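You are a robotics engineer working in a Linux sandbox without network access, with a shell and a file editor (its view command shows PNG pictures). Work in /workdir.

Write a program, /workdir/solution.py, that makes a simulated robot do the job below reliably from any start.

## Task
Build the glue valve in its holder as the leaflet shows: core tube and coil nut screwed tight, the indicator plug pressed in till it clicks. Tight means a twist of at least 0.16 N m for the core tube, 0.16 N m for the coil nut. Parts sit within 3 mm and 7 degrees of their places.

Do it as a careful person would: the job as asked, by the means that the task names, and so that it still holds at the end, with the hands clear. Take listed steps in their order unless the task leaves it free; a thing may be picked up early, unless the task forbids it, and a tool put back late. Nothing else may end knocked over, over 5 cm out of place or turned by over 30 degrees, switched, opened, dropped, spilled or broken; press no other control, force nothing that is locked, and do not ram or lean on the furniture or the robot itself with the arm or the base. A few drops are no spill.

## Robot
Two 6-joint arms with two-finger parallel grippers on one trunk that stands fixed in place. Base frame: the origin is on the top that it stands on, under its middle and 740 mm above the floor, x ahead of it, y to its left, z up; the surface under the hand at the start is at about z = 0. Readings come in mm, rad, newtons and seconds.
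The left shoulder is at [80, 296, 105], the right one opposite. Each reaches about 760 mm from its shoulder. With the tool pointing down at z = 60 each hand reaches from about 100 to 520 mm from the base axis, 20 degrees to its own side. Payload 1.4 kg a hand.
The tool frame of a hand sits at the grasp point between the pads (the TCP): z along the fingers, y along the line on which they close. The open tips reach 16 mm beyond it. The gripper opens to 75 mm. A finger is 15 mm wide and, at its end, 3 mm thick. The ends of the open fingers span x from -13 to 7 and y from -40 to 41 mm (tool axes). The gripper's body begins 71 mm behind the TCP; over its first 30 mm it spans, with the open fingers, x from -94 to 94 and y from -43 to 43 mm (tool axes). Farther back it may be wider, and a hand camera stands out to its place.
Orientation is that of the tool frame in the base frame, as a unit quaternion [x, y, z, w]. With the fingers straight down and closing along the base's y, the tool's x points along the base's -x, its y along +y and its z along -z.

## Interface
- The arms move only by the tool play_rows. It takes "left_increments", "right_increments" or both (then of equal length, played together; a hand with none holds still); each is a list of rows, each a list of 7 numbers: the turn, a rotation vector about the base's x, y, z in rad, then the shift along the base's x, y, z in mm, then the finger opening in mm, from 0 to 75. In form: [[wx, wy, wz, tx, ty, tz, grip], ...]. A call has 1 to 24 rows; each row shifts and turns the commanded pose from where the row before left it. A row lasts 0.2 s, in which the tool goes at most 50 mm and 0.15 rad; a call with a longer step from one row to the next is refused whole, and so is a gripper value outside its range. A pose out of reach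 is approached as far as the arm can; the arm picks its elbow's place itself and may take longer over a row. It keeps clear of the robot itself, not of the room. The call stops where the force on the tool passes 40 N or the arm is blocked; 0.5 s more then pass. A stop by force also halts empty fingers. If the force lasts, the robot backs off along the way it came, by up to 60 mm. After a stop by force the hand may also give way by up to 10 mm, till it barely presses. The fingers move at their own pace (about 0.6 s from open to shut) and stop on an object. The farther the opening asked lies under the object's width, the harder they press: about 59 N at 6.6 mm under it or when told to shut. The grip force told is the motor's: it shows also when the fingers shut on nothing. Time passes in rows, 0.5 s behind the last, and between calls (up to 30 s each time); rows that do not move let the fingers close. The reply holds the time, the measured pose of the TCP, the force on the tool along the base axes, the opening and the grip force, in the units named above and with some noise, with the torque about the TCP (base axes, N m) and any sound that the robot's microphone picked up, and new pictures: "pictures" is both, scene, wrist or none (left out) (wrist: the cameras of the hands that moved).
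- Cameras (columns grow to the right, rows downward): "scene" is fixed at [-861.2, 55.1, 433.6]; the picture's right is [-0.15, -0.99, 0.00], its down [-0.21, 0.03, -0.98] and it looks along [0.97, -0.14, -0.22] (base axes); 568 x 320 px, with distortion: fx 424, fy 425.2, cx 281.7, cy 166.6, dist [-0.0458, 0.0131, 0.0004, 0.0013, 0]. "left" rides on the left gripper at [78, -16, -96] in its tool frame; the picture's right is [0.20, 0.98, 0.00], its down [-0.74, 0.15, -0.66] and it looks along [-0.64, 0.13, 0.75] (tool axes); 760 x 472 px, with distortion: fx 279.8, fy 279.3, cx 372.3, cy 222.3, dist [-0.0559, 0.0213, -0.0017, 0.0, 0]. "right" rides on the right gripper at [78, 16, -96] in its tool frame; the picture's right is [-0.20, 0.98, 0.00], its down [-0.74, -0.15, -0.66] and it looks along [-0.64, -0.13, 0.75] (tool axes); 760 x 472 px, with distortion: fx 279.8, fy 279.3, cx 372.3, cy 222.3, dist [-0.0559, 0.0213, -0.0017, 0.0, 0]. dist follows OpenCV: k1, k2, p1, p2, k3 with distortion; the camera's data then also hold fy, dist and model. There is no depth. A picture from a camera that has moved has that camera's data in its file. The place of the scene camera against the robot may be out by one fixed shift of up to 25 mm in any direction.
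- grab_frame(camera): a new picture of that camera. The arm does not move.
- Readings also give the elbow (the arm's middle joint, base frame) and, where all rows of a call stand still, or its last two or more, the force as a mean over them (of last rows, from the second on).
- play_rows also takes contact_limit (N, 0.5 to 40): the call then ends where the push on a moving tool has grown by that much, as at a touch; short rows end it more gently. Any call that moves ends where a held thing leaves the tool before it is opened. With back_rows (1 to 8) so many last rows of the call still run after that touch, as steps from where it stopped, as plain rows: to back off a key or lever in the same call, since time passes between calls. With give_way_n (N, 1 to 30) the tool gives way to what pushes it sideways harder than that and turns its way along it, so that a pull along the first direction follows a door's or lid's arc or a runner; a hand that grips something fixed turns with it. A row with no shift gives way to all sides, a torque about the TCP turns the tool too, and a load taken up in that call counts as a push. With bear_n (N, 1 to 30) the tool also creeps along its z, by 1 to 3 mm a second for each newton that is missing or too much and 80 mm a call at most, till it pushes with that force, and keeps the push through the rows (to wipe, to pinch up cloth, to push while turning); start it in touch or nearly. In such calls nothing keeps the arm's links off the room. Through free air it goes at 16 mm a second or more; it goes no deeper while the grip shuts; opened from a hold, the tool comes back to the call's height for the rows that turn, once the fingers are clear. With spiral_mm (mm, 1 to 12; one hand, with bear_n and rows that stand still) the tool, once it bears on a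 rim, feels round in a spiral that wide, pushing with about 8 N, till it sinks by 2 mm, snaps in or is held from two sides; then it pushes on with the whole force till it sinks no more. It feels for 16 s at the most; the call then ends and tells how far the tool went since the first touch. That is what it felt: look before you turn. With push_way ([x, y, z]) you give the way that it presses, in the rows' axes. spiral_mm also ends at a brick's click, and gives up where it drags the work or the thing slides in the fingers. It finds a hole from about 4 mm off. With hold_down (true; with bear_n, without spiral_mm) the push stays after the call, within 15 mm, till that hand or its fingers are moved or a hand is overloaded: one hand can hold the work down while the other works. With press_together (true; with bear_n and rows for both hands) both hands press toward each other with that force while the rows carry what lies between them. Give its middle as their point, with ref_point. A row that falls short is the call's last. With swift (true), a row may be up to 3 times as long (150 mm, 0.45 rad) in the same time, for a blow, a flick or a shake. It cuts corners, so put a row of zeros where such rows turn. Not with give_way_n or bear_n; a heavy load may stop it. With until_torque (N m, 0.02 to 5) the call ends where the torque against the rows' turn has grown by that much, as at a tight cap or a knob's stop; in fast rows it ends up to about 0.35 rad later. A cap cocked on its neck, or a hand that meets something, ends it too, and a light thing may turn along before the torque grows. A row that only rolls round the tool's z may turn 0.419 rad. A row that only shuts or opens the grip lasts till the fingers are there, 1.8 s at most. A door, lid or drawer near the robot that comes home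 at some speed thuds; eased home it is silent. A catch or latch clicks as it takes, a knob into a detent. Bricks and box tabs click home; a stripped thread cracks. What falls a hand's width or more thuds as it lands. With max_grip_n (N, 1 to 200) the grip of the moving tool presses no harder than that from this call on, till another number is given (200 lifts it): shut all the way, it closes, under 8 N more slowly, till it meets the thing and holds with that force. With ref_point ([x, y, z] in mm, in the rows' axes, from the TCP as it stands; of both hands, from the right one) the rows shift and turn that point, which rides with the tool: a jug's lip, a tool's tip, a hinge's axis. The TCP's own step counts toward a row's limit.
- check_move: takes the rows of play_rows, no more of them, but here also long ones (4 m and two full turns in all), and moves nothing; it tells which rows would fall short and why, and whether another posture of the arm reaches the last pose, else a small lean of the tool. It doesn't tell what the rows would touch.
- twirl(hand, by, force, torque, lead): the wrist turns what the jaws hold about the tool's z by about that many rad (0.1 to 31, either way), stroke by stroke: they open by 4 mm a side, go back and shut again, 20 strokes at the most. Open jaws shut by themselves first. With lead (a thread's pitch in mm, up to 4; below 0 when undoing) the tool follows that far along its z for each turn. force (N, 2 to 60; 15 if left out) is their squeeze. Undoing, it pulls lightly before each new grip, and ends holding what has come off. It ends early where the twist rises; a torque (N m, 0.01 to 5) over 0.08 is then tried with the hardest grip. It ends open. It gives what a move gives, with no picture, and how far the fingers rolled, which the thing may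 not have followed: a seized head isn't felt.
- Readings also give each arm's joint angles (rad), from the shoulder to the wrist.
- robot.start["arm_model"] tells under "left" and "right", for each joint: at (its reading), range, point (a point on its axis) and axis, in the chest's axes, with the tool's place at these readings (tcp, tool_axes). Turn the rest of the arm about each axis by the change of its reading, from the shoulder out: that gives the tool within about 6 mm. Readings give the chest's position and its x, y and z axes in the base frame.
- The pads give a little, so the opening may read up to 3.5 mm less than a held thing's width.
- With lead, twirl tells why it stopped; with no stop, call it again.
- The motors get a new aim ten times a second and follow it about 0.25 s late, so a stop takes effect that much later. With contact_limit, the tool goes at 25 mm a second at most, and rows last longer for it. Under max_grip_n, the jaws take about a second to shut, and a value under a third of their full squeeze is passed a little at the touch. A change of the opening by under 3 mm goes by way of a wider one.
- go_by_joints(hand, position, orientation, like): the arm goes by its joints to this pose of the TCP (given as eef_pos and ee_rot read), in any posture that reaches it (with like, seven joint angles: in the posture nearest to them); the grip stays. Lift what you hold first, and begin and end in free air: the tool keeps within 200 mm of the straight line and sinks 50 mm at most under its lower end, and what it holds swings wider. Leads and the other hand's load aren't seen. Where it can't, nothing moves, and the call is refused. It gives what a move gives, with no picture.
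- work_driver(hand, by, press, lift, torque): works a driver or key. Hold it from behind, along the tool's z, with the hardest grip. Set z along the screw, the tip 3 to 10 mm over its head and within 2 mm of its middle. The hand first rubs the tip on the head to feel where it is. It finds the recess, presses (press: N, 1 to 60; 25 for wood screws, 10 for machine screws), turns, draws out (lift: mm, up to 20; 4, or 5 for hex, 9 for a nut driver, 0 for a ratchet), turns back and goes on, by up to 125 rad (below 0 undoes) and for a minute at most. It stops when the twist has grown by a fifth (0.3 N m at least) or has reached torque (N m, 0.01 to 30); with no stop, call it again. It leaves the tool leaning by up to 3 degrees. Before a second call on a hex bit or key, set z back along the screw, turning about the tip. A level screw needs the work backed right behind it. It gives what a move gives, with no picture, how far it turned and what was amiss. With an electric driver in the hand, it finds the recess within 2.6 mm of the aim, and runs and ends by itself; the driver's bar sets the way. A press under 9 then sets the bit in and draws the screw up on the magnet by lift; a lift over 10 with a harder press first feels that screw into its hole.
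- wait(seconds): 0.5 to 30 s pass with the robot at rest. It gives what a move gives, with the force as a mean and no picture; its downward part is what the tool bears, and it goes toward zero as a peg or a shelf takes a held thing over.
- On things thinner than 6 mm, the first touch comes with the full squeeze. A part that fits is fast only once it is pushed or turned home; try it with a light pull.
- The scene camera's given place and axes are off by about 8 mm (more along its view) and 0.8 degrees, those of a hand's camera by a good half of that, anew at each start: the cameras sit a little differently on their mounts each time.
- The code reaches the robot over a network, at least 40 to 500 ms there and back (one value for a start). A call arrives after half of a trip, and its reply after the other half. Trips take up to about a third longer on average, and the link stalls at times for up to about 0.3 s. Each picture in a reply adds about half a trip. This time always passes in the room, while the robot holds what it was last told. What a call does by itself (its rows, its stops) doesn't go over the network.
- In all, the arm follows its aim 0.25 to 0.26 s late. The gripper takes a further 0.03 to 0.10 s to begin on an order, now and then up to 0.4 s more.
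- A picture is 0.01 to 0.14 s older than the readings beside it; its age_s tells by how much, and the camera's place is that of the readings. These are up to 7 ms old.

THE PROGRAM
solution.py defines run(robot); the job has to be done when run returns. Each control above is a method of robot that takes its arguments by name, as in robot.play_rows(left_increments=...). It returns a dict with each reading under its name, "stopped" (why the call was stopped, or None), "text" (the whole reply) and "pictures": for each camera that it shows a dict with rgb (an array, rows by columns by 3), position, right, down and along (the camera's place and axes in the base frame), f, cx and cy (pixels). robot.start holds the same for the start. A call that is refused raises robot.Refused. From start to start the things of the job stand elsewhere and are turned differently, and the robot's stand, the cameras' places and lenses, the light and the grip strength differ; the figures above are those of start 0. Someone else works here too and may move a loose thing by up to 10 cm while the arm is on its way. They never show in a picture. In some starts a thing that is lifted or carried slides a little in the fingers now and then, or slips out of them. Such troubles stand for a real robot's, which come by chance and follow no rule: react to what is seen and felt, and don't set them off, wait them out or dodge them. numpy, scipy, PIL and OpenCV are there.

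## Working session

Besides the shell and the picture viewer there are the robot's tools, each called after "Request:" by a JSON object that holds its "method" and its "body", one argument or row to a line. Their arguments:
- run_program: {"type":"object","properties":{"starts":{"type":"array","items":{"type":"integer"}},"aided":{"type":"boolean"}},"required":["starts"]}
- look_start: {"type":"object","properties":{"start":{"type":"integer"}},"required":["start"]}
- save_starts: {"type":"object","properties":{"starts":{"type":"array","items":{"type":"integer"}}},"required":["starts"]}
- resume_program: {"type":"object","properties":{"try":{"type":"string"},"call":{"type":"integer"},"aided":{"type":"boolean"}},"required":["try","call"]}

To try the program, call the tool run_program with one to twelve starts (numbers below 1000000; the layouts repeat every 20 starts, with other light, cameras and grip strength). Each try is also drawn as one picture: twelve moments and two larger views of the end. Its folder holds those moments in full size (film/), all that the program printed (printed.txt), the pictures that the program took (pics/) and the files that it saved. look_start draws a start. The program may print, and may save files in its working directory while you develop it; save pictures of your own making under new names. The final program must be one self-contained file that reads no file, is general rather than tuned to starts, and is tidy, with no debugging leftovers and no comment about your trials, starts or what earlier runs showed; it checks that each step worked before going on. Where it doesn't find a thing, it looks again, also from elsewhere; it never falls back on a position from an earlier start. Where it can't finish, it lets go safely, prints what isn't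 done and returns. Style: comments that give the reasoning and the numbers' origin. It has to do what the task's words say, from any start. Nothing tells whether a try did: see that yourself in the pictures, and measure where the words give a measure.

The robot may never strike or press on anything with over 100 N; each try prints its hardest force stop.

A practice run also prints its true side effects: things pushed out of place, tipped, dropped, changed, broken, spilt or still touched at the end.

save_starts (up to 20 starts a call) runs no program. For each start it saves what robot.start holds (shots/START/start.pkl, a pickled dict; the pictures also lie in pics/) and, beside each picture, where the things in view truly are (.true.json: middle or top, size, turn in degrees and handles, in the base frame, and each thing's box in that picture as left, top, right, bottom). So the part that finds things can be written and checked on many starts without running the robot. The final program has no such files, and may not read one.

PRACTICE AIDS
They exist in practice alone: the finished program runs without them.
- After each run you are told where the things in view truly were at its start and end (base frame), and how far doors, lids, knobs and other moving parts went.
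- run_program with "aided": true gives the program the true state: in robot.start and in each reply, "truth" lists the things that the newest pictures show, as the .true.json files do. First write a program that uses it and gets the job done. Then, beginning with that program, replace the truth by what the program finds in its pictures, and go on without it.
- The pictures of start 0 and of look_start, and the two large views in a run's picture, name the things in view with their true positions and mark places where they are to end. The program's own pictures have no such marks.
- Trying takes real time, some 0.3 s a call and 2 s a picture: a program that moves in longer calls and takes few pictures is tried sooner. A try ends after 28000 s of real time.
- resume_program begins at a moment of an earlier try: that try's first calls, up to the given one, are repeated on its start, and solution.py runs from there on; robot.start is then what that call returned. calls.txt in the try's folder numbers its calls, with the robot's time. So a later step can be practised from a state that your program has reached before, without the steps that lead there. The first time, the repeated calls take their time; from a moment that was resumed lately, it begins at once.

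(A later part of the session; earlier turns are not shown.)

```bash
cd /workdir && cat src/d_view.py src/e_links.py src/f_belief.py
```

```text
# ---------------------------------------------------------------- pictures

class View:
    """A picture without lens distortion, and the pose T of its camera."""

    def __init__(self, picture, T):
        self.T = T
        self.K = np.array([[picture['f'], 0, picture['cx']],
                           [0, picture.get('fy', picture['f']), picture['cy']], [0, 0, 1]])
        self.size = np.array(picture['rgb'].shape[1::-1])
        maps = cv2.initUndistortRectifyMap(self.K, np.array(picture.get('dist', np.zeros(5)), float), None,
                                           self.K, tuple(map(int, self.size)), cv2.CV_32FC1)
        self.rgb = cv2.remap(picture['rgb'], *maps, cv2.INTER_CUBIC, borderMode=cv2.BORDER_REPLICATE)
        lab = cv2.cvtColor(self.rgb.astype(np.float32) / 255, cv2.COLOR_RGB2Lab)
        self.lab = cv2.GaussianBlur(lab, (0, 0), .6)
        # Edge directions as doubled angles, so that both sides of a line agree; a step
        # of 3 Lab units a pixel, a little above the grain, counts half.
        gx, gy = (cv2.Sobel(self.lab, cv2.CV_32F, *d) / 8 for d in ((1, 0), (0, 1)))
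        xx, xy, yy = (gx * gx).sum(2), (gx * gy).sum(2), (gy * gy).sum(2)
        self.grain = cv2.GaussianBlur(np.dstack([xx - yy, 2 * xy]) / (xx + yy + 9)[..., None], (0, 0), 1)

    @property
    def eye(self):
        return self.T[:3, 3]

    def pixels(self, points):
        c = (points - self.eye) @ self.T[:3, :3]
        return c[..., :2] / np.maximum(c[..., 2:], 1) * self.K.diagonal()[:2] + self.K[:2, 2]

    def rays(self, uv):
        flat = (np.asarray(uv, float) - self.K[:2, 2]) / self.K.diagonal()[:2]
        return unit(np.concatenate([flat, np.ones_like(flat[..., :1])], -1)) @ self.T[:3, :3].T

    def coarse_cast(self, placed):
        """The paints of (model, pose) pairs as a picture, cast for every third pixel."""
        uv = np.mgrid[1:self.size[0] + 2:3, 1:self.size[1] + 2:3].T
        paint = cast(placed, self.eye, self.rays(uv).reshape(-1, 3))[1].reshape(uv.shape[:2])
        return paint.repeat(3, 0).repeat(3, 1)[:self.size[1], :self.size[0]]

    def at_height(self, uv, z):
        d = self.rays(uv)
        return self.eye + d * (z - self.eye[2]) / np.minimum(d[..., 2:], -1e-3)

    def shows(self, points, hiding=()):
        uv = self.pixels(points)
        ok = ((uv > 3) & (uv < self.size - 4)).all(1)
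        sight = points[ok] - self.eye
        ok[ok] = first_hit(hiding, self.eye, unit(sight)) > norm(sight) - .4
        return ok

    def outline(self, model, T, hiding=(), spacing=3.):
        """Visible edge points of a model, their pixels, and the normals of the edges there."""
        gap = spacing * norm(self.eye - T[:3, 3]) / self.K[0, 0]
        points, ways = map(np.vstack, zip(*(solid.edges(apply(inv(T), self.eye), gap) for solid in model)))
        points, ways = apply(T, points), ways @ T[:3, :3].T
        ok = self.shows(points, [(model, T), *hiding])
        uv = self.pixels(points[ok])
        along = unit(self.pixels(points[ok] + .1 * ways[ok]) - uv)
        return points[ok], uv, along[:, ::-1] * [-1, 1]

    def nearest_edges(self, uv, normals, reach):
        """Offset (pixels) and weight (0 to 1) of the best edge along each normal."""
        steps = np.arange(-reach - 1, reach + 1.01, .5)
        at = uv[:, None] + steps[:, None] * normals[:, None]
        along = normals[:, None, ::-1] * [1, -1]
        colour = sum(sample(self.lab, at + k * along) for k in (-1, 0, 1)) / 3
        slope = norm(colour[:, 2:] - colour[:, :-2])
        before, here, after = slope[:, :-2], slope[:, 1:-1], slope[:, 2:]
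        peak = (here >= before) & (here > after)
        offset = steps[2:-2] + .25 * (before - after) / np.minimum(before - 2 * here + after, -1e-6)
        merit = np.where(peak, here / (here + 4) * np.exp(-.5 * (offset / (.6 * reach)) ** 2), 0)
        best = np.arange(len(uv)), merit.argmax(1)
        return offset[best] * peak[best], peak[best] * here[best] ** 2 / (here[best] ** 2 + 9)

    def sensitivity(self, points, normals, origin):
        """Pixels along the normals for each change of a pose at `origin`."""
        c = (points - self.eye) @ self.T[:3, :3]
        m = normals * self.K.diagonal()[:2]
        g = np.c_[m, -(m * c[:, :2]).sum(1) / c[:, 2]] / c[:, 2:] @ self.T[:3, :3].T
        return np.c_[g, np.cross(points - origin, g)]

    def slide(self, model, T, cov, hiding):
        """Shift a model, as far as `cov` (3 x 3) allows, till it lies on edges. Gives a score and the pose."""
        points, uv, n = self.outline(model, T, hiding, 4.)
        if len(uv) < 8:
            return -1, T
        middle = points.mean(0)
        A = self.sensitivity(np.array([middle, middle]), np.eye(2), middle)[:, :3]
        S = A @ cov @ A.T + .3 * np.eye(2)
        shifts = np.mgrid[-45:46, -45:46].reshape(2, -1).T
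        doubt = (shifts @ inv(S) * shifts).sum(1)
        shifts, doubt = shifts[doubt < 11], doubt[doubt < 11]
        grain = sample(self.grain, uv + shifts[:, None])
        score = (grain[..., 0] * (n[:, 0] ** 2 - n[:, 1] ** 2) + grain[..., 1] * 2 * n.prod(1)).mean(1) - doubt / 200
        return score.max(), pose(cov @ A.T @ inv(S) @ shifts[score.argmax()]) @ T

    def search(self, model, T, cov, hiding):
        """The same for each step of the turn that is least known; a step moves the model's ends by 3 pixels."""
        corners = corners_of(model)
        middle = carry(T[:3, :3] @ corners.mean(0))[:3]
        across = np.eye(3) - np.outer(T[:3, 2], T[:3, 2]) * all(isinstance(solid, Lathe) for solid in model)
        variances, axes = np.linalg.eigh(across @ cov[3:, 3:] @ across)
        sd = np.sqrt(variances[-1]) + 1e-9
        step = 3 * norm(T[:3, 3] - self.eye) / self.K[0, 0] / (np.ptp(corners, axis=0).max() / 2) / sd
        steps = step * np.arange(-int(2.5 / step), int(2.5 / step) + 1)
        way = cov[:, 3:] @ axes[:, -1] / sd * (len(steps) > 1)
        left = middle @ (cov - np.outer(way, way)) @ middle.T
        tried = [(*self.slide(model, nudge(T, k * way), left, hiding), k) for k in steps]
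        return max(tried, key=lambda one: one[0] - one[2] ** 2 / 200)[1]


def sample(image, uv):
    uv = uv.astype(np.float32)
    return cv2.remap(image, uv[..., 0], uv[..., 1], cv2.INTER_LINEAR, borderMode=cv2.BORDER_REPLICATE)


def label_at(labels, uv):
    uv = uv.clip(-9, 9999).astype(np.float32)
    return cv2.remap(labels, uv[..., 0], uv[..., 1], cv2.INTER_NEAREST, borderValue=HIDDEN)


class Fit:
    """A model laid on the edges of a picture, near a pose that is known to `cov`.

    quality is the share of its edges that were found. info and pull are the picture's own
    part of the normal equations for the change from the expected pose.
    """

    def __init__(self, view, model, expected, cov, hiding):
        self.T = view.search(model, expected, cov, hiding)
        self.quality, self.count, self.surprise = 0, 0, 0
        prior = inv(cov + spread(.01, .01))
        for reach in 5, 3.5, 2.5, 1.5, 1.5:         # pixels
            points, uv, normals = view.outline(model, self.T, hiding)
            if len(uv) < 8:
                self.quality = 0
                return
            offset, weight = view.nearest_edges(uv, normals, reach)
            A = view.sensitivity(points, normals, self.T[:3, 3])
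            so_far, step = change_to(self.T, expected), np.zeros(6)
            for _ in range(5):
                miss = offset - A @ step
                weighted = A.T * weight / (1 + (miss / (.35 * reach)) ** 2) ** 2
                self.info = weighted @ A
                step = np.linalg.solve(self.info + prior, weighted @ offset - prior @ so_far)
            self.T = nudge(self.T, step)
        change = change_to(self.T, expected)
        self.pull = (self.info + prior) @ change
        self.surprise = np.sqrt(change @ prior @ change)
        self.quality, self.count = np.mean(weight * np.exp(-.5 * (miss / .6) ** 2)), len(uv)


# ---------------------------------------------------------------- kinematics

JOINTS = [0, 1, 3, 4, 5, 6]                 # of the seven readings, the third is no joint


class Links:
    """An arm as drawn: a swivel, three parallel hinges, a wrist swing and a roll.

    Its tool stands at Rz(q0) Ry(q1 + q2 + q3) Rx(q4) Rz(q5), and the last two axes meet, so
    both ways of the kinematics have a closed form. The methods take stacks of postures.
    """

    def __init__(self, model, chest):
        point, axis = np.array(model['point'])[JOINTS] + chest, np.array(model['axis'])[JOINTS]
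        self.sense = np.where([1, 0, 0, 0, 1, 1], np.sign(axis[0, 2]), 1)   # one arm counts mirrored
        self.range = np.sort(self.posture(np.transpose(model['range'])), axis=0).T
        wrist = point[4] + axis[4] * (axis[4] @ (point[5] - point[4]))
        chain = np.array([*point[:4], wrist, np.array(model['tcp']) + chest])
        self.base = chain[0]
        frames = self.frames(self.posture(model['at']))[[0, 1, 2, 3, 5]]
        self.links = np.einsum('kji,kj->ki', frames, np.diff(chain, axis=0)) * [1, 0, 1]

    def posture(self, readings):
        return (np.array(readings)[..., JOINTS] - [0, 0, 0, 0, np.pi / 2, 0]) * self.sense

    @staticmethod
    def frames(q):
        turns = rot(q[..., None] * [Z, Y, Y, Y, X, Z])
        return np.stack(list(itertools.accumulate(np.moveaxis(turns, -3, 0), np.matmul)), -3)

    def chain(self, q):
        """Tool pose; points on the six axes; the six axes."""
        R = self.frames(q)
        steps = (R[..., [0, 1, 2, 3, 5], :, :] @ self.links[..., None])[..., 0]
        points = self.base + np.cumsum(np.insert(steps, 0, 0, axis=-2), -2)
        axes = (R @ np.array([Z, Y, Y, Y, X, Z])[..., None])[..., 0]
        return pose(points[..., 5, :], R[..., 5, :, :]), points[..., [0, 1, 2, 3, 4, 4], :], axes

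    def tool(self, q):
        return self.chain(q)[0]

    def jacobian(self, q):
        T, points, axes = self.chain(q)
        return np.vstack([np.cross(axes, T[:3, 3] - points).T, axes.T])

    def angles(self, T):
        """Joint angles (elbow up) for tool poses; NaN where the arm is too short."""
        wrist = T[..., :3, 3] - T[..., :3, :3] @ self.links[4] - self.base
        swivel = np.arctan2(wrist[..., 1], wrist[..., 0])
        M = rot(-swivel[..., None] * Z) @ T[..., :3, :3]
        pitch = np.arctan2(M[..., 0, 2], M[..., 2, 2]) % (2 * np.pi)
        # In the arm's plane, as complex numbers z + i x, a hinge multiplies by exp(i q).
        post, upper, fore, palm = self.links[:4, 2] + 1j * self.links[:4, 0]
        span = wrist[..., 2] + 1j * norm(wrist[..., :2]) - post - palm * np.exp(1j * pitch)
        with np.errstate(invalid='ignore'):
            bend = np.arccos((abs(span) ** 2 - abs(upper) ** 2 - abs(fore) ** 2) / (2 * abs(upper * fore)))
        elbow = bend - np.angle(fore / upper)
        shoulder = np.angle(span * np.conj(upper + fore * np.exp(1j * elbow)))
        return np.stack([swivel, shoulder, elbow, pitch - shoulder - elbow,
                         -np.arcsin(M[..., 1, 2].clip(-1, 1)), np.arctan2(M[..., 1, 0], M[..., 1, 1])], -1)

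    def slack(self, q):
        """Degrees to the nearest joint limit; negative where q is no solution."""
        room = np.minimum(q - self.range[:, 0], self.range[:, 1] - q).min(-1)
        return np.nan_to_num(room / DEG, nan=-90)

    def weight(self, q):
        """Torque of the arm's weight on each joint (N m), from rough masses of the links."""
        T, points, axes = self.chain(q)
        hand = T[..., :3, 3] + T[..., :3, :3] @ [-30, 0, -85]
        middles = np.stack([*np.moveaxis(points[..., 1:5, :] + points[..., 2:, :], -2, 0) / 2, hand], -2)
        beyond = np.triu(np.ones((6, 6)))[:, 1:] * [1.3, 1., .45, .4, .75]
        lever = beyond @ middles - beyond.sum(1)[:, None] * points
        return (np.cross(lever, -9.81e-3 * Z) * axes).sum(-1)


# ---------------------------------------------------------------- what is known, and how well

class Belief:
    """One Kalman filter over the arms' errors, the cameras' mounts and the poses of all things.

    A frame is a pair: a pose, and its Jacobian by the filter's state.
    """

    def __init__(self, sizes):
        ends = np.cumsum(list(sizes.values()))
        self.rows = {key: slice(end - n, end) for (key, n), end in zip(sizes.items(), ends)}
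        self.value = {}
        self.P = np.zeros((ends[-1], ends[-1]))

    def put(self, key, value, cov, tie=None):
        """Set a block anew; `tie` tells how it depends on the present state."""
        rows = self.rows[key]
        tie = np.zeros((len(cov), len(self.P))) if tie is None else tie
        cross = tie @ self.P
        self.P[rows], self.P[:, rows] = cross, cross.T
        self.P[rows, rows] = cross @ tie.T + cov
        self.value[key] = value

    def loosen(self, key, cov):
        self.P[self.rows[key], self.rows[key]] += cov

    def fade(self, key, keep, cov):
        rows = self.rows[key]
        self.put(key, keep * self.value[key], cov, keep * np.eye(len(self.P))[rows])

    def ground(self):
        return np.eye(4), np.zeros((6, len(self.P)))

    def frame(self, key, parent):
        (T, G), local = parent, self.value[key]
        G = carry(T[:3, :3] @ local[:3, 3]) @ G
        G[:, self.rows[key]] += twice(T)
        return T @ local, G

    def cov(self, G):
        return G @ self.P @ G.T

    def learn(self, G, info, pull):
        """Take in a measurement of G x, given by its normal equations."""
        gain = self.P @ G.T @ inv(np.eye(len(G)) + info @ self.cov(G))
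        step = gain @ pull
        self.P -= gain @ info @ G @ self.P
        self.P = (self.P + self.P.T) / 2
        for key, old in self.value.items():
            change = step[self.rows[key]]
            self.value[key] = nudge(old, change) if old.ndim == 2 else old + change


def against(frame, other):
    """Jacobian of one frame as it appears to another (in the base's axes)."""
    return frame[1] - carry(frame[0][:3, 3] - other[0][:3, 3]) @ other[1]


# The links stand off the motors' readings by fixed offsets, by bending under their weight
# (degrees per N m), by play (degrees, behind the last movement) and by a rest that changes
# with the posture. Means and spreads were measured by looking at the holder from many sides.
ERRORS = np.r_[np.zeros(6), 0, .05, .15, .3, .7, 0, -.1, -.04, -.01, -.04, -.08, -.08] * DEG
ERRORS_SD = np.r_[np.full(6, 1.5), 0, .05, .08, .3, .4, 0, .04, .03, .03, .04, .04, .04] * DEG
REST_SD = np.array([.06, .06, .08, .15, .15, .15]) * DEG


class Arm:
    """An arm as it truly stands."""

    def __init__(self, name, start, belief):
        self.name, self.belief = name, belief
        self.links = Links(start['arm_model'][name], np.array(start['chest position']))
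        self.q = self.links.posture(start[name + '_joint angles'])
        self.play = np.zeros(6)
        self.read(start)
        picture = start['pictures'][name]
        axes = np.array([picture['right'], picture['down'], picture['along']]).T
        given = pose(picture['position'], rot(rotvec(axes)))
        belief.put((name, 'errors'), ERRORS, np.diag(ERRORS_SD ** 2))
        belief.put((name, 'rest'), np.zeros(6), np.diag(REST_SD ** 2))
        belief.put((name, 'foot'), pose(self.links.base), spread(.5, .1))
        belief.put((name, 'flange'), np.eye(4), spread(.7, .3))
        belief.put((name, 'camera'), inv(self.links.tool(self.q)) @ given, spread(5, .5))

    @staticmethod
    def blocks(name):
        return {(name, key): 18 if key == 'errors' else 6 for key in ('errors', 'rest', 'foot', 'flange', 'camera')}

    def read(self, reply):
        """Joint angles are told to 0.03 degrees, the tool's place to 0.1 mm: use both."""
        q = self.links.posture(reply[self.name + '_joint angles'])
        J = self.links.jacobian(q)[:3]
        miss = reply[self.name + '_eef_pos'] - self.links.tool(q)[:3, 3]
        q += J.T @ np.linalg.solve(J @ J.T + (.1 / .03 / DEG) ** 2 * np.eye(3), miss)
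        moved, self.q = q - self.q, q
        self.play = np.clip(self.play + moved / (.1 * DEG), -1, 1)
        self.opening = reply[self.name + '_opening']
        if (self.name, 'rest') in self.belief.value:
            keep = np.exp(-norm(moved) / .6)
            jitter = np.minimum(.015 * DEG + .1 * abs(moved), .04 * DEG)
            self.belief.fade((self.name, 'rest'), keep, np.diag((1 - keep ** 2) * REST_SD ** 2 + jitter ** 2))

    def causes(self, q, play):
        """What each of the 18 error numbers is multiplied by, as three rows of six."""
        return np.stack(np.broadcast_arrays(1., self.links.weight(q), play), -2)

    def error(self, q, play):
        errors, rest = (self.belief.value[self.name, key] for key in ('errors', 'rest'))
        return (self.causes(q, play) * errors.reshape(3, 6)).sum(-2) + rest

    def tool_frame(self, q=None, play=None):
        q, play = (self.q, self.play) if q is None else (q, play)
        true = q + self.error(q, play)
        foot, G = self.belief.frame((self.name, 'foot'), self.belief.ground())
        T = foot @ pose(-self.links.base) @ self.links.tool(true)
        G, J = carry(T[:3, 3] - foot[:3, 3]) @ G, self.links.jacobian(true)
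        G[:, self.belief.rows[self.name, 'errors']] = np.tile(J, 3) * self.causes(q, play).ravel()
        G[:, self.belief.rows[self.name, 'rest']] = J
        return self.belief.frame((self.name, 'flange'), (T, G))

    def camera_frame(self, *stance):
        return self.belief.frame((self.name, 'camera'), self.tool_frame(*stance))

    @property
    def T(self):
        return self.tool_frame()[0]

    def tool(self, q):
        """True tool poses at these readings."""
        foot, flange = (self.belief.value[self.name, key] for key in ('foot', 'flange'))
        return foot @ pose(-self.links.base) @ self.links.tool(q + self.error(q, self.play)) @ flange

    def angles(self, T):
        """The readings at which the tool truly has these poses."""
        foot, flange = (self.belief.value[self.name, key] for key in ('foot', 'flange'))
        q = true = self.links.angles(pose(self.links.base) @ inv(foot) @ T @ inv(flange))
        for _ in range(2):
            q = true - self.error(q, self.play)
        return q
```

```bash
cd /workdir && cat src/g_world.py src/h_find.py
```

```text
# ---------------------------------------------------------------- the bench as it is seen

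def tints(rgb):
    """log(red / green), log(blue / green) and log(green) of each pixel."""
    r, g, b = np.log(cv2.GaussianBlur(rgb.astype(np.float32), (0, 0), .7) + 6).transpose(2, 0, 1)
    return np.dstack([r - g, b - g, g])


def wood_among(tint, usual, within):
    return np.median(np.vstack([tint[(abs(tint - usual) < within).all(-1)], usual]), axis=0)


class Shot(View):
    """A hand camera's picture, with the stance of the arm that took it."""

    def __init__(self, picture, arm):
        self.arm, self.stance = arm, (arm.q, arm.play)
        self.hand, self.seen = hand_model(round(arm.opening)), {}
        super().__init__(picture, np.eye(4))
        self.refresh()

    def refresh(self):
        self.frame = self.arm.camera_frame(*self.stance)
        self.T = self.frame[0]
        self.own_hand = self.hand, self.arm.tool_frame(*self.stance)[0]

    def paints(self):
        """The paint of each pixel.

        Told by its tints less the wood's own in this picture: so taken, they hardly change with
        the light or the colour cast. In one camera the wood's hue stays within 0.03 and 0.05.
        """
        tint = tints(self.rgb)
        hand = cv2.dilate(self.coarse_cast([self.own_hand]), np.ones((7, 7))) > 0
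        red, blue, light = (tint - wood_among(tint[~hand], self.arm.wood, (.06, .1, .6))).transpose(2, 0, 1)
        rules = {HIDDEN: hand, BLUE: (red < -.35) & (blue > .5), RED: (red > .1) & (red + .5 * blue > .2),
                 BRASS: (blue < -.25) & (light > -1.3), BLACK: light + np.minimum(red - blue, 0) < -1.15, GREY: blue - red > .17}
        return np.select(list(rules.values()), list(rules), WOOD).astype(np.uint8)


class World:
    """The arms and the things, as far as they have been seen."""

    def __init__(self, start):
        self.belief = Belief({**Arm.blocks('right'), **Arm.blocks('left'), **dict.fromkeys(MODELS, 6)})
        self.arms = {name: Arm(name, start, self.belief) for name in HANDS}
        self.lost = {}                  # for each thing that has to be looked for: where it was last
        self.shots = []                 # the pictures that were taken to look round
        self.carrier = {}               # for each known thing: the arm that holds it, or None

    def frame(self, name):
        arm = self.carrier[name]
        return self.belief.frame(name, arm.tool_frame() if arm else self.belief.ground())

    def at(self, name):
        return self.frame(name)[0]

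    def last_seen(self, name):
        return self.lost[name] if name in self.lost else self.at(name)

    def placed(self, but=()):
        return [(MODELS[name], self.at(name)) for name in self.carrier if name not in but] + [MOUNTS]

    def set_down(self, name, T, cov, tie=None):
        self.carrier[name] = None
        self.lost.pop(name, None)
        self.belief.put(name, T, cov, tie)

    def lose(self, name):
        if name in self.carrier:
            self.lost[name] = self.at(name)
            del self.carrier[name]

    def is_gone(self, shot, name):
        """Whether a picture shows bare wood, and none of its edges, where a thing should be."""
        if name in shot.seen and shot.seen[name].quality > .4:
            return False
        middle = middle_of(name)[0]
        points = apply(self.at(name), middle + .7 * (part_points(name)[:, :3] - middle))
        shown = shot.shows(points, self.hiding(shot, but=[name]))
        return shown.mean() > .7 and np.mean(label_at(shot.paints, shot.pixels(points[None, shown])) == WOOD) > .9

    def wood_at(self, spots):
        """For spots on the bench, the pictures' vote: from 1 (all show wood) to -1 (all show something else)."""
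        votes = []
        for shot in self.shots:
            shot.refresh()
            paint = label_at(shot.paints, shot.pixels(np.insert(spots.astype(float), 2, 0, -1)))
            votes.append(np.select([paint == WOOD, paint != HIDDEN], [1, -1], 0))
        return np.sum(votes, 0) / np.maximum(np.count_nonzero(votes, 0), 1)

    def looseness(self, name, T):
        """How far a thing that was just found may be from its stance: on the holder's plate it may lean."""
        middle = apply(T, middle_of(name)[0])
        leans = name in PARTS and gap_to([(MODELS['holder'], self.at('holder'))], moved_balls(T, part_points(name))[None]) < 6
        cov = spread((5, 5, 5), (10, 10, 10)) if leans else spread((5, 5, .1), (.1, .1, 10))
        return carry(T[:3, 3] - middle) @ cov @ carry(T[:3, 3] - middle).T

    def unexplained(self, shot, name=None):
        """A picture's paints, less what the known things (but one) account for."""
        shot.refresh()
        drawn, paints = shot.coarse_cast(self.placed(but=[name])), shot.paints.copy()
        near = lambda mask, pixels: cv2.dilate(mask.astype(np.uint8), np.ones((2 * pixels + 1,) * 2)) > 0
        for paint in BLUE, BRASS, GREY, BLACK, RED:
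            paints[near(drawn == paint, 3) & (paints == paint)] = HIDDEN
        paints[np.where(paints == WOOD, drawn > 0, near(drawn == HIDDEN, 10))] = HIDDEN
        return paints

    def may_have_turned(self, name, degrees):
        """Allow for an unseen turn of a part about its own axis."""
        axes = twice(self.belief.value[name])
        self.belief.loosen(name, axes @ spread(0, (0, 0, degrees)) @ axes.T)

    def respin(self, name, up):
        """Turn a round part's frame about its axis till its x points most toward `up`."""
        up = up @ self.at(name)[:3, :2]
        if name in ROUND and norm(up) > .3:
            self.belief.value[name] = self.belief.value[name] @ turn(Z, heading(up))

    def hiding(self, shot, but=()):
        hands = [shot.own_hand] + [(hand_model(round(arm.opening)), arm.T) for arm in self.arms.values() if arm is not shot.arm]
        return hands + self.placed(but)

    def fit(self, shot, name, extra=0.):
        """Look for a known thing where it should be; `extra` widens the search."""
        shot.refresh()
        frame, hiding = self.frame(name), self.hiding(shot, but=[name])
        T, cov = frame[0], self.belief.cov(against(frame, shot.frame)) + self.blur(shot, name, frame[0]) + extra
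        return Fit(shot, MODELS[name], T, cov, hiding)

    def slip(self, name):
        """How a held part may slide and turn between the pads (covariance in the tool's axes)."""
        held = self.belief.value[name]
        down = self.carrier[name].T[2, :3] * [1, 0, 1]
        cov = spread((2, .03, 2), (.1, 5, .1))
        cov[:3, :3] += 3 ** 2 * np.outer(down, down)
        return carry(held[:3, 3] - PAD) @ cov @ carry(held[:3, 3] - PAD).T

    @staticmethod
    def blur(shot, name, T):
        """What no number of edge points removes: a fifth of a pixel, and 0.2 mm in the model's size."""
        corners = corners_of(MODELS[name])
        lever, size = T[:3, :3] @ corners.mean(0), np.sort(np.ptp(corners, axis=0))[1] / 2
        sight = T[:3, 3] + lever - shot.eye
        cov = spread(.2 * norm(sight) / shot.K[0, 0], .2 + np.degrees(.1 / size))
        cov[:3, :3] += (.2 / size) ** 2 * np.outer(sight, sight)
        return carry(-lever) @ cov @ carry(-lever).T

    def absorb(self, shot, name, fit):
        frame = self.frame(name)
        damp = inv(np.eye(6) + fit.info @ self.blur(shot, name, frame[0]))
        self.belief.learn(against(frame, shot.frame), damp @ fit.info, damp @ fit.pull)
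        shot.refresh()

    def track(self, shot, names=None):
        """Fit the known things, the surest first. Leaves each one's quality in shot.seen."""
        doubt = {name: self.belief.cov(against(self.frame(name), shot.frame))[:3, :3].trace() for name in self.carrier}
        for name in sorted(names or doubt, key=lambda name: (name != 'holder', doubt[name])):
            if name == 'leaflet' or name != 'holder' and norm(self.at(name)[:3, 3] - shot.eye) > 380:
                continue
            fit, arm = self.fit(shot, name), self.carrier[name]
            for scale in (1, 9) if arm else ():
                if scale == 1 or fit.quality < .4:
                    slid = self.fit(shot, name, scale * twice(arm.T) @ self.slip(name) @ twice(arm.T).T)
                    if slid.count >= 25 and slid.quality > max(1.3 * fit.quality, .38):
                        self.belief.loosen(name, scale * self.slip(name))
                        fit = slid
            if fit.count >= 20:
                shot.seen[name] = fit
                if fit.quality > .35 and fit.surprise < 5:
                    self.absorb(shot, name, fit)

    def review(self, shots, names):
        """Track things in earlier pictures; in each, the arm had a rest error of its own."""
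        for shot in shots:
            self.belief.fade((shot.arm.name, 'rest'), 0, np.diag(REST_SD ** 2))
            self.track(shot, names)
            self.belief.fade((shot.arm.name, 'rest'), 0, np.diag(REST_SD ** 2))

    def attach(self, name, arm):
        """From now on a thing goes with this arm's tool, or (None) stays on the bench."""
        frame, parent = self.frame(name), arm.tool_frame() if arm else self.belief.ground()
        self.belief.put(name, inv(parent[0]) @ frame[0], np.zeros((6, 6)), twice(parent[0]).T @ against(frame, parent))
        self.carrier[name] = arm

    def grasped(self, name, arm):
        """The fingers have shut: that moves a part to their middle and its axis into their plane."""
        self.attach(name, arm)
        held = self.belief.value[name]
        lever = held[:3, 2] * (held[:3, 2] @ (PAD - held[:3, 3]))
        self.belief.loosen(name, carry(-lever) @ spread((.25, 1, .25), (2, 1, 2)) @ carry(-lever).T)
        A = np.array([carry(lever)[1] / .2, np.r_[0, 0, 0, np.cross(held[:3, 2], Y)] / (.5 * DEG)])
        miss = -np.array([(held[1, 3] + lever[1]) / .2, held[1, 2] / (.5 * DEG)])
        self.belief.learn(np.eye(len(self.belief.P))[self.belief.rows[name]], A.T @ A, A.T @ miss)

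    def learn_camera(self, arm, pictures):
        """From pictures of the bench: the wood's tints, and the camera's place by the two fingertips.

        The brightest value of each pixel over several pictures leaves the dark fingers on a
        clean ground. The end of a finger, as it shows, is 6.5 mm ahead of the TCP, 1.6 mm
        outside its pad and 16 mm along the tool.
        """
        arm.wood = np.median([wood_among(tints(p['rgb']), (.15, -.3, 5), (.14, .2, .6)) for p in pictures], axis=0)
        key = arm.name, 'camera'
        given = self.belief.value[key]
        view = View({**pictures[0], 'rgb': np.max([p['rgb'] for p in pictures], axis=0)}, given)
        tips = np.array([[6.5, s * (arm.opening / 2 + 1.6), 16] for s in (1, -1)])
        seen = [finger_end(view.lab[..., 0], *uv) for uv in view.pixels(tips).astype(int)]
        tips, seen, normals = np.repeat(tips, 2, 0), np.repeat(seen, 2, 0), np.tile(np.eye(2), (2, 1))
        G = np.eye(len(self.belief.P))[self.belief.rows[key]]
        change = np.zeros(6)
        for _ in range(4):
            view.T = nudge(given, change)
            A = -view.sensitivity(tips, normals, view.eye) / .3         # good to 0.3 pixels
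            pull = A.T @ (((seen - view.pixels(tips)) * normals).sum(1) / .3 + A @ change)
            change = np.linalg.solve(A.T @ A + inv(self.belief.cov(G)), pull)
        self.belief.learn(G, A.T @ A, pull)


def finger_end(lightness, u, v, zoom=6):
    """The highest pixel of the dark wedge that comes into the patch round (u, v) from below."""
    patch = cv2.resize(lightness[v - 45:v + 60, u - 50:u + 50], None, fx=zoom, fy=zoom, interpolation=cv2.INTER_CUBIC)
    level = (np.percentile(patch[-10 * zoom:], 3) + np.median(patch)) / 2
    for _ in range(2):
        labels = cv2.connectedComponents((patch < level).astype(np.uint8))[1]
        rows, columns = np.nonzero(labels == np.bincount(labels[-5 * zoom:].ravel(), minlength=2)[1:].argmax() + 1)
        y = rows.min()
        x = columns[rows < y + 2.5 * zoom].mean()
        near = patch[max(y - 5 * zoom, 0):y + 10 * zoom, max(int(x) - 8 * zoom, 0):int(x) + 8 * zoom]
        level = np.percentile(near, [3, 70]).mean()
    return np.array([u - 50, v - 45]) + (np.array([x, y]) + .5) / zoom - .5


# ---------------------------------------------------------------- finding things

KEY = {**dict.fromkeys(MODELS, GREY), 'holder': RED, 'rack': BLACK, 'coil': BLACK, 'body': BLUE, 'nozzle': BRASS, 'nut': BRASS}

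IN_RACK = {'spring': 24, 'plug': 21}        # the height of the part's foot in one of the rack's four holes

# What a pixel (column: the paint seen) says for a thing that has a paint there (row). Steel
# mirrors the wood. The first row is for a margin round the thing, where it should have ended.
#                 wood blue brass grey black red hidden
GAIN = np.array([[0, -1, -1, -1, -1, -1, -.1],
                 [-1, 1, -.5, .2, .3, -.5, 0],
                 [-.7, -.5, 1, -.3, 0, -.2, 0],
                 [-.25, -.5, -.5, 1, 0, -.5, 0],
                 [-1, -.3, .2, .2, 1, -.3, 0],
                 [-.7, -.5, 0, 0, .2, 1, 0]], np.float32)


def blobs(mask):
    """Middle and size (pixels) of each connected patch of a mask."""
    mask = cv2.morphologyEx(mask.astype(np.uint8), cv2.MORPH_OPEN, np.ones((2, 2)))
    stats, middles = cv2.connectedComponentsWithStats(cv2.morphologyEx(mask, cv2.MORPH_CLOSE, np.ones((5, 5))))[2:]
    return zip(middles[1:], stats[1:, cv2.CC_STAT_AREA])


def middle_of(name):
    corners = corners_of(MODELS[name])
    return (corners.min(0) + corners.max(0)) / 2, norm(np.ptp(corners, axis=0)) / 2


def resting(name, R, spot=(0, 0)):
    """The pose in which a thing, turned by R, touches the bench with its middle over a spot."""
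    return pose(np.r_[spot - apply(R, middle_of(name)[0])[:2], -apply(R, part_points(name)[:, :3])[:, 2].min()]) @ R


def ways_to_rest(name):
    """How a thing can be turned when it rests on the bench: upright first, then lying with its x up."""
    upright, lying, over = turn(Y, (0, -90, 180))
    return {'holder': [upright], 'rack': [upright], 'needle': [lying],
            'tube': [upright, turn(Y, -99.5)]                   # on its collar's rim and its shoulder
            }.get(name, [upright, lying, over] + [*turn(X, (-90, 90))] * (name not in ROUND))


@functools.lru_cache
def stances(name):
    """The same as poses, at turns 20 degrees apart."""
    return [resting(name, spin @ R) for R in ways_to_rest(name)
            for spin in turn(Z, [0] if name in ROUND and abs(R[2, 2]) > .9 else range(0, 360, 20))]


Sighting = collections.namedtuple('Sighting', 'merit T shot views usual')     # views: in how many its edges fit


class Finder:
    """Looks for one thing in some pictures: first by its paints, then by its edges."""

    def __init__(self, world, name, shots, near, within):
        self.world, self.name, self.shots, self.near, self.within = world, name, shots, near, within
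        self.middle, self.radius = middle_of(name)
        self.paints = {shot: world.unexplained(shot, name) for shot in shots}

    def match(self, shot, T, reach):
        """How well the thing's paints agree with a picture (up to 1), and its pose, best shifted by
        up to `reach` sixteenths of its radius."""
        middle = apply(T, self.middle)
        centre, step = shot.pixels(middle), self.radius * shot.K[0, 0] / max((middle - shot.eye) @ shot.T[:3, 2], 50) / 16
        grid = lambda n: centre + step * np.mgrid[-n:n + 1, -n:n + 1].T
        drawn = cast([(MODELS[self.name], T)], shot.eye, shot.rays(grid(19)).reshape(-1, 3))[1].reshape(39, 39)
        seen = label_at(self.paints[shot], grid(19 + reach))
        margin = cv2.dilate(drawn, np.ones((7, 7))).astype(bool) & ~cv2.dilate(drawn, np.ones((3, 3))).astype(bool)
        mean = lambda paint, mask: cv2.matchTemplate(GAIN[paint][seen], mask.astype(np.float32), cv2.TM_CCORR) / max(mask.sum(), 1)
        weights = np.sqrt(np.bincount(drawn[drawn > 0]))        # small patches, like the red inlet, tell the turn
        scores = mean(0, margin) + sum(mean(paint, drawn == paint) * w / weights.sum() for paint, w in enumerate(weights) if w)
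        best = np.unravel_index(scores.argmax(), scores.shape)
        return scores[best], pose(shot.at_height(grid(reach)[best], middle[2]) - middle) @ T

    def guesses(self, shot):
        """For each patch of the thing's main paint and of about its size, the stances that match best."""
        leaflet = [(MODELS[name], self.world.at(name)) for name in self.world.carrier if name == 'leaflet']
        for centre, pixels in blobs(self.paints[shot] == KEY[self.name]):
            spot = shot.at_height(centre, 15)
            sight = spot - shot.eye
            size = np.sqrt(pixels) * (sight @ shot.T[:3, 2]) / shot.K[0, 0] / self.radius
            within = min(400 + 4 * self.radius, first_hit(leaflet, shot.eye, unit(sight)[None])[0])
            if norm(sight) < within and .25 < size < 2.2 and pixels > 20 and norm(spot[:2] - self.near) < self.within:
                on_plate = self.name in PARTS and (abs(apply(inv(self.world.at('holder')), spot)[:2]) < (62, 44)).all()
                for floor in (0, 8)[:1 + on_plate]:
                    poses = [pose(shot.at_height(centre, m[2] + floor) - m) @ T for T in stances(self.name) for m in [apply(T, self.middle)]
                             if self.name != 'holder' or T[:3, 1] @ spot > 0]       # its lettering faces the worker
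                    yield from sorted((self.match(shot, T, 8) for T in poses), key=lambda match: -match[0] * self.usual(match[1]))[:3]

    def seats(self):
        """For the spring and the plug: each hole of the rack, with the picture that shows it best."""
        for x in (-66, -22, 22, 66) if self.name in IN_RACK and 'rack' in self.world.carrier else ():
            T = self.world.at('rack') @ pose((x, 0, IN_RACK[self.name]))
            yield T, self.shots[self.scores(T).argmax()]

    def spots(self):
        """The likeliest poses on the bench, each with the picture that gave it."""
        guesses = [(score, T, shot) for shot in self.shots for score, T in self.guesses(shot) if score > .1]
        things, distinct = self.world.placed(but=[self.name, 'holder']), []
        for _, T, shot in sorted(guesses, key=lambda guess: -guess[0]):
            if len(distinct) < 20 and not any(self.alike(T, other) for other, _ in distinct):
                distinct += [(T, shot)] * int(gap_to(things, moved_balls(T, part_points(self.name))[None])[0] > -7)
        for T, shot in sorted(distinct, key=lambda guess: -self.scores(guess[0]).sum() * self.usual(guess[0]))[:6]:
            middle = pose(apply(T, self.middle))
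            turned = [self.match(shot, middle @ spin @ inv(middle) @ T, 3) for spin in turn(Z, range(-15, 16, 5))]
            yield max(turned, key=lambda match: match[0])[1], shot

    def scores(self, T):
        """The paints' agreement in each picture; those from afar count less."""
        return np.array([self.match(shot, T, 5)[0] * min(1, 350 / norm(shot.eye - T[:3, 3])) ** 2 for shot in self.shots])

    def alike(self, T, other):
        turned = angle_between(T[:3, 2], other[:3, 2]) if self.name in ROUND else norm(rotvec(T @ inv(other))) / DEG
        return turned < 25 and norm(apply(T, self.middle) - apply(other, self.middle)) < self.radius / 2

    def usual(self, T):
        """Of stances that look much alike, the one in which such a thing is laid out is the likelier."""
        as_laid_out = abs(T[2, 2] - ways_to_rest(self.name)[0][2, 2]) < .1 and T[2, 3] > IN_RACK.get(self.name, 0) - 5
        return 1.25 if as_laid_out else 1

    def check(self, shot, T):
        """Lay the model on the picture's edges. Gives their quality and the pose, at the same height."""
        cov = self.world.belief.cov(against((T, 0), shot.frame)) + self.world.looseness(self.name, T)
        fit = Fit(shot, MODELS[self.name], T, cov, self.world.hiding(shot, but=[self.name]))
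        was, found = apply(T, self.middle), apply(fit.T, self.middle)
        spin = turn(Z, rotvec(fit.T @ inv(T))[2] / DEG)
        return fit.quality * min(1, fit.count / 30), pose(shot.at_height(shot.pixels(found), was[2])) @ spin @ pose(-was) @ T

    def best(self):
        """The best sighting, or None. The edges of other things fit to 0.35 at most."""
        for guesses in (self.seats(), self.spots()) if self.shots else ():
            found = []
            for T, shot in guesses:
                quality, T = self.check(shot, T)
                paint = self.scores(T)
                others = [self.shots[k] for k in np.argsort(-paint)[:3] if paint[k] > .1 and self.shots[k] is not shot]
                edges = np.array([quality] + [self.check(other, T)[0] for other in others[:2]])
                if edges.max() > .36 and paint.max() > .15:
                    found.append(Sighting(edges.mean() * paint.clip(-.1).sum() * self.usual(T), T, shot, (edges > .36).sum(), self.usual(T) > 1))
            if found:
                return max(found, key=lambda sighting: sighting.merit)

    def accept(self, sighting):
        T, first, world = sighting.T, sighting.shot, self.world
        aside = np.sqrt(world.belief.cov(against((T, 0), first.frame)).diagonal()[:2].max())
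        world.set_down(self.name, T, world.looseness(self.name, T) + spread((aside, aside, 0), 0))
        world.review(sorted(self.shots, key=lambda shot: (shot is not first, shot.arm is not first.arm, norm(shot.eye - T[:3, 3]))), [self.name])


def find_leaflet(world):
    """It stands behind the holder, facing the same way: a footprint with wood before and beside it."""
    cell, best = 5, []
    spots = np.mgrid[-450:451:cell, 0:451:cell].T
    shape = np.ones((22, 96), np.float32)           # 110 x 480 mm
    shape[6:, 6:-6] = -.5
    for yaw in range(-12, 13, 2):
        T = world.at('holder') @ turn(Z, yaw)
        wood = world.wood_at(apply(T, np.insert(spots, 2, 0, -1))[..., :2]).astype(np.float32)
        _, score, _, (u, v) = cv2.minMaxLoc(cv2.matchTemplate(wood, shape, cv2.TM_CCORR))
        best.append((score / abs(shape).sum(), T @ pose((*spots[v, u] + [47.5 * cell, 5.5 * cell + 96], 0))))
    return max(best, key=lambda found: found[0])[1]
```

```bash
cd /workdir && cat src/i_room.py src/j_motion.py
```

```text
# ---------------------------------------------------------------- room to move

def finger_balls():
    """Balls (x, y from the pad, z, radius) that fill a finger's wedge."""
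    balls = []
    for z in (14.5, 11, 7, 2, -4, -11, -20, -30, -41, -53):
        far, thick = np.interp(-z, [-14, 8, 58], [-2.7, -21.6, -62]), np.interp(-z, [-16, 8, 58], [3.2, 6.2, 26])
        r = thick / 2
        balls += [(x, r, z, r) for x in np.linspace(7.3 - r, far + r, int(np.clip((7.3 - far) / thick, 3, 5)))]
    return np.array(balls)


FINGER = finger_balls()
PALM = np.array([(x, y, -75, 14) for x in (-58, -40, -22) for y in (-50, -25, 0, 25, 50)]
                + [(-44, 0, -112, 42), (-44, 0, -160, 42), (30, 0, -105, 24), (78, 16, -98, 22), (78, -16, -98, 22)])
HAND = np.vstack([FINGER, FINGER * [1, -1, 1, 1], PALM])
FINGERTIP = HAND[:, 2] > -25


def hand_balls(opening):
    """The hand's balls for an opening, or for a stack of them."""
    outward = np.outer(np.repeat([1, -1, 0], [len(FINGER), len(FINGER), len(PALM)]), [0, .5, 0, 0])
    return HAND + np.multiply.outer(opening, outward)


@functools.lru_cache
def part_points(name):
    """Points on a part's edges, as balls of no size."""
    points = np.vstack([solid.edges(eye, 7)[0] for solid in MODELS[name] for eye in (np.array([300, 200, 400.]), np.array([-300, -200, -400.]))])
    points = points[np.unique(np.round(points / 5), axis=0, return_index=True)[1]]
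    return np.c_[points, np.zeros(len(points))]


def moved_balls(T, balls):
    centres = balls[..., :3] @ np.swapaxes(T[..., :3, :3], -1, -2) + T[..., None, :3, 3]
    return np.concatenate([centres, np.broadcast_to(balls[..., 3:], centres.shape[:-1] + (1,))], -1)


def link_balls(arm, q):
    """Balls along the upper arm, forearm and wrist; the links are up to 80 mm thick."""
    joints = arm.links.chain(q)[1]
    share = np.linspace(0, 1, 6)[:, None]
    centres = np.concatenate([joints[..., k, None, :] * (1 - share) + joints[..., k + 1, None, :] * share for k in (1, 2)]
                             + [joints[..., 4:5, :]], -2)
    return np.concatenate([centres, np.full(centres.shape[:-1] + (1,), 45.)], -1)


def gap_to(placed, balls, far=40.):
    """Least distance, up to `far`, of each set of balls (n, m, 4) from (model, pose) pairs."""
    flat = balls.reshape(-1, 4)
    gap = np.full(len(flat), far)
    for model, T in placed:
        local, corners = apply(inv(T), flat[:, :3]), corners_of(model)
        outside = np.maximum(corners.min(0) - local, local - corners.max(0)).max(1)
        near = np.flatnonzero(outside - flat[:, 3] < gap)
        for solid in model if len(near) else ():
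            gap[near] = np.minimum(gap[near], solid.distance(local[near]) - flat[near, 3])
    return gap.reshape(balls.shape[:-1]).min(-1)


def height_of(balls):
    return (balls[..., 2] - balls[..., 3]).min(-1)


# ---------------------------------------------------------------- moving

# Friction keeps each joint behind its aim: degrees going up and going down, and degrees more for
# each N m that it carries. Measured at the ends of slow moves.
LAG = np.array([[.3, .4, .85, .75, .8, .7], [.3, .45, 1.15, .55, .8, .9]]) * DEG
LAG_BY_LOAD = np.array([[0, .065, 0, 0, 0, 0], [0, .12, 0, .7, 0, 0]]) * DEG
LEVER = np.array([380, 380, 300, 240, 170, 90.])     # about how many mm of the hand a rad of each joint moves


class Rig:
    """The robot's controls, for arms that stick and trail."""

    def __init__(self, robot):
        self.robot, self.reply, self.world = robot, robot.start, World(robot.start)
        self.snapped, self.recent = False, []
        for arm in self.world.arms.values():
            arm.aim, arm.grip = arm.q, 75.
            arm.kick = np.zeros((2, 6))             # what a pulse needs beyond the lag to start a joint

    def call(self, control, **arguments):
        self.reply = getattr(self.robot, control)(**arguments)
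        for arm in self.world.arms.values():
            arm.read(self.reply)
        self.snapped |= any(sound in self.reply['text'].partition('heard')[2][:40] for sound in ('snap', 'click'))

    def play(self, arm, aims, **options):
        """Give the motors these aims, one a row."""
        path = [arm.aim]
        for aim in np.clip(aims, *(arm.links.range + [.006, -.006]).T):
            change = change_to(*arm.links.tool(np.array([aim, path[-1]])))
            n = int(max(norm(change[:3]) / 45, norm(change[3:]) / .14)) + 1     # the limits of a row
            path += list(np.linspace(path[-1], aim, n + 1)[1:])
        poses = arm.links.tool(np.array(path))
        rows = [[*map(float, np.roll(change_to(b, a), 3)), float(arm.grip)] for a, b in zip(poses, poses[1:])]
        for first in range(0, len(rows), 24):
            self.call('play_rows', **{arm.name + '_increments': rows[first:first + 24]}, **options)
            stopped = self.reply['stopped'] or 'short by' in self.reply['text'] and 'it fell short of its aim'
            if (held := self.held_by(arm)) and arm.opening < 3:
                self.world.lose(held)
                stopped = 'the %s slipped out' % held
            if stopped:
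                self.realign(arm)
                raise Trouble('the %s arm stopped: %s' % (arm.name, stopped))
        arm.aim = path[-1]

    def realign(self, arm):
        """Give the present pose as the aim.

        Rows count from the last aim, and their sum drifts from it by 0.01 degrees a call; after
        a stop it is not known at all.
        """
        arm.aim = arm.q
        with contextlib.suppress(self.robot.Refused):
            self.call('go_by_joints', hand=arm.name, position=list(self.reply[arm.name + '_eef_pos']),
                      orientation=list(self.reply[arm.name + '_ee_rot']), like=list(self.reply[arm.name + '_joint angles']))

    @staticmethod
    def lag(arm, q, way):
        return np.where(way > 0, *LAG + LAG_BY_LOAD * abs(arm.links.weight(q)))

    def follow(self, arm, path):
        """Lead the joints through these postures, each aim ahead by the joint's lag."""
        if arm.links.slack(path).min() < -2:
            raise Trouble('a move leaves the reach of the %s arm' % arm.name)
        path = np.vstack([arm.q, path])
        aims, way, mark = [], np.zeros(6), path[0]
        for q in path[1:]:
            clear = abs(q - mark) > .1 * DEG
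            way, mark = np.where(clear, np.sign(q - mark), way), np.where(clear, q, mark)
            aims.append(q + way * self.lag(arm, q, way))
        aims = [aim if abs(arm.links.angles(arm.links.tool(aim)) - aim).max() < .01 else q for aim, q in zip(aims, path[1:])]
        self.play(arm, aims + aims[-1:])

    def pulse(self, arm, wanted):
        """Move joints by fractions of a degree.

        A joint that is pulled steadily breaks loose with a jump of 0.3 degrees. A short pull
        that is taken back moves it by about 0.7 of what lies beyond a threshold; the
        thresholds are learnt from what each pulse did.
        """
        before, way = arm.q, np.sign(wanted)
        side = (way < 0).astype(int), np.arange(6)
        beyond = np.minimum(abs(wanted) / .7, abs(wanted) + .15 * DEG)
        size = 1.05 * self.lag(arm, before, way) + arm.kick[side] + beyond
        self.play(arm, [before + way * size] * 2 + [before + wanted])
        done = (arm.q - before) * way
        short = abs(wanted) - done + np.where(done < .04 * DEG, .06 * DEG, 0)
        arm.kick[side] = np.clip(arm.kick[side] + abs(way) * np.clip(.8 * short, -.25 * DEG, .25 * DEG), -.5 * DEG, .7 * DEG)

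    def settle(self, arm, goal, point=None, mm=.3, degrees=.6, height=.8, tries=12):
        """Bring the tool to a pose. `point` (tool frame) is what has to be right to `mm` sideways."""
        point = pose(np.zeros(3) if point is None else point)
        scale = 1 / np.r_[mm, mm, height, np.full(3, degrees * DEG)]
        subsets = np.array(list(itertools.product((0, 1), repeat=6)))
        for k in range(tries + 1):
            T = arm.T
            miss = change_to(goal @ point, T @ point) * scale
            if max(norm(miss[:2]), abs(miss[2]), norm(miss[3:])) < 1:
                return True
            if k == tries:
                return False
            # Each joint that moves adds an error of its own (0.06 degrees at best), so move as few as will do.
            J = scale[:, None] * (carry(T[:3, :3] @ point[:3, 3]) @ arm.links.jacobian(arm.q))
            A = J * subsets[:, None, :]
            steps = np.linalg.solve(A.transpose(0, 2, 1) @ A + np.eye(6), (miss @ A)[..., None])[..., 0]
            scatter = norm(J.T) * .055 * DEG * subsets
            self.pulse(arm, steps[(norm(miss - steps @ J.T) ** 2 + norm(scatter) ** 2).argmin()])

    def line(self, arm, goal, step=8.):
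        """Go straight to a pose, `step` mm a row."""
        T = arm.T
        change = change_to(goal, T)
        n = int(max(norm(change[:3]) / step, norm(change[3:]) * 200 / step)) + 1
        self.follow(arm, arm.angles(np.array([nudge(T, change * k / n) for k in range(1, n + 1)])))

    def held_by(self, arm):
        return next((name for name, carrier in self.world.carrier.items() if carrier is arm), None)

    def room(self, arm, q):
        """For postures: the distance from all known things, and the height above the bench.

        More than 550 mm to the side the bench is not surveyed, and counts as 70 mm higher.
        """
        held = self.held_by(arm)
        balls = hand_balls(arm.opening)
        if held:
            balls = np.vstack([balls, moved_balls(self.world.belief.value[held], part_points(held))])
        balls = np.concatenate([moved_balls(arm.tool(q), balls), link_balls(arm, q)[:, 3:]], 1)
        gap = np.minimum(gap_to(self.world.placed(but=[held]), balls), self.gap_to_other_arm(arm, balls))
        return np.c_[gap, height_of(balls - (abs(balls[..., 1:2]) > 550) * [0, 0, 70, 0])]

    def gap_to_other_arm(self, arm, balls):
        """Less 70 mm: at up to that distance the robot's own guard stops the arms."""
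        other, = set(self.world.arms.values()) - {arm}
        theirs = np.vstack([moved_balls(other.T, hand_balls(other.opening)[::3]), moved_balls(other.T, PALM), link_balls(other, other.q)])
        mine = balls[:, (balls[0, :, 3] > 10) | (np.arange(balls.shape[1]) % 5 == 0), None]
        return (norm(mine[..., :3] - theirs[:, :3]) - mine[..., 3] - theirs[:, 3]).min((1, 2)) - 70

    def route(self, arm, goal):
        """Postures from here to `goal` that keep 20 mm from things and 75 mm above the bench.

        The height clears any loose part, wherever someone may have put it. Both margins
        shrink toward the ends. Detours lift the hand by leaning the shoulder back.
        """
        ends = np.array([arm.q, goal])
        at_ends, chance = self.room(arm, ends), np.random.default_rng(0)
        lifts = [(a, b) for a in (0, 8, 16, 28) for b in (0, 8, 16, 28)]
        detours = [ends - np.outer(lift, [0, DEG, 0, 0, 0, 0]) for lift in sorted(lifts, key=sum)]
        detours += [ends + chance.normal([0, -.4, 0, 0, 0, 0], [.2, .5, .3, .4, .2, .5], (2, 6)) * k / 150 for k in range(20, 220)]
        for via in detours:
            corners = [ends[0], *via, ends[1]]
            path = np.vstack([np.linspace(a, b, int(norm((b - a) * LEVER) / 12) + 2)[1:] for a, b in zip(corners, corners[1:])])
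            if arm.links.slack(via).min() < min(2, arm.links.slack(ends).min()):
                continue
            from_ends = norm(arm.tool(path)[:, None, :3, 3] - arm.tool(ends)[:, :3, 3])
            needed = np.minimum([20, 75], (at_ends - 1 + from_ends[..., None] * [.1, .4]).min(1))
            if (self.room(arm, path) > needed).all():
                return corners
        raise Trouble('no free way for the %s arm' % arm.name)

    def travel(self, arm, goal):
        """Go to a posture through free air, slowly near both ends."""
        corners = np.array(self.route(arm, goal))
        arm.kick *= .6
        marks = np.r_[0, np.cumsum(norm(np.diff(corners, axis=0) * LEVER) + 1e-6)]
        steps, s = list(marks[1:]), 0
        while (s := s + min(42, 8 + .6 * min(s, marks[-1] - s))) < marks[-1] - 3:
            if abs(marks - s).min() > 4:
                steps.append(s)
        steps = np.unique(np.round(steps, 3))
        self.follow(arm, np.array([np.interp(steps, marks, joint) for joint in corners.T]).T)
        self.realign(arm)

    def fingers(self, arm, opening, force=200):
        arm.grip = opening
        self.play(arm, [arm.aim], max_grip_n=force)

    def picture(self, arm):
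        self.play(arm, [arm.aim], pictures='wrist')
        return self.reply['pictures'][arm.name]

    def look(self, arm):
        """Take a picture and correct the poses of all that it shows."""
        shot = Shot(self.picture(arm), arm)
        self.world.track(shot)
        self.recent = [shot]
        return shot
```

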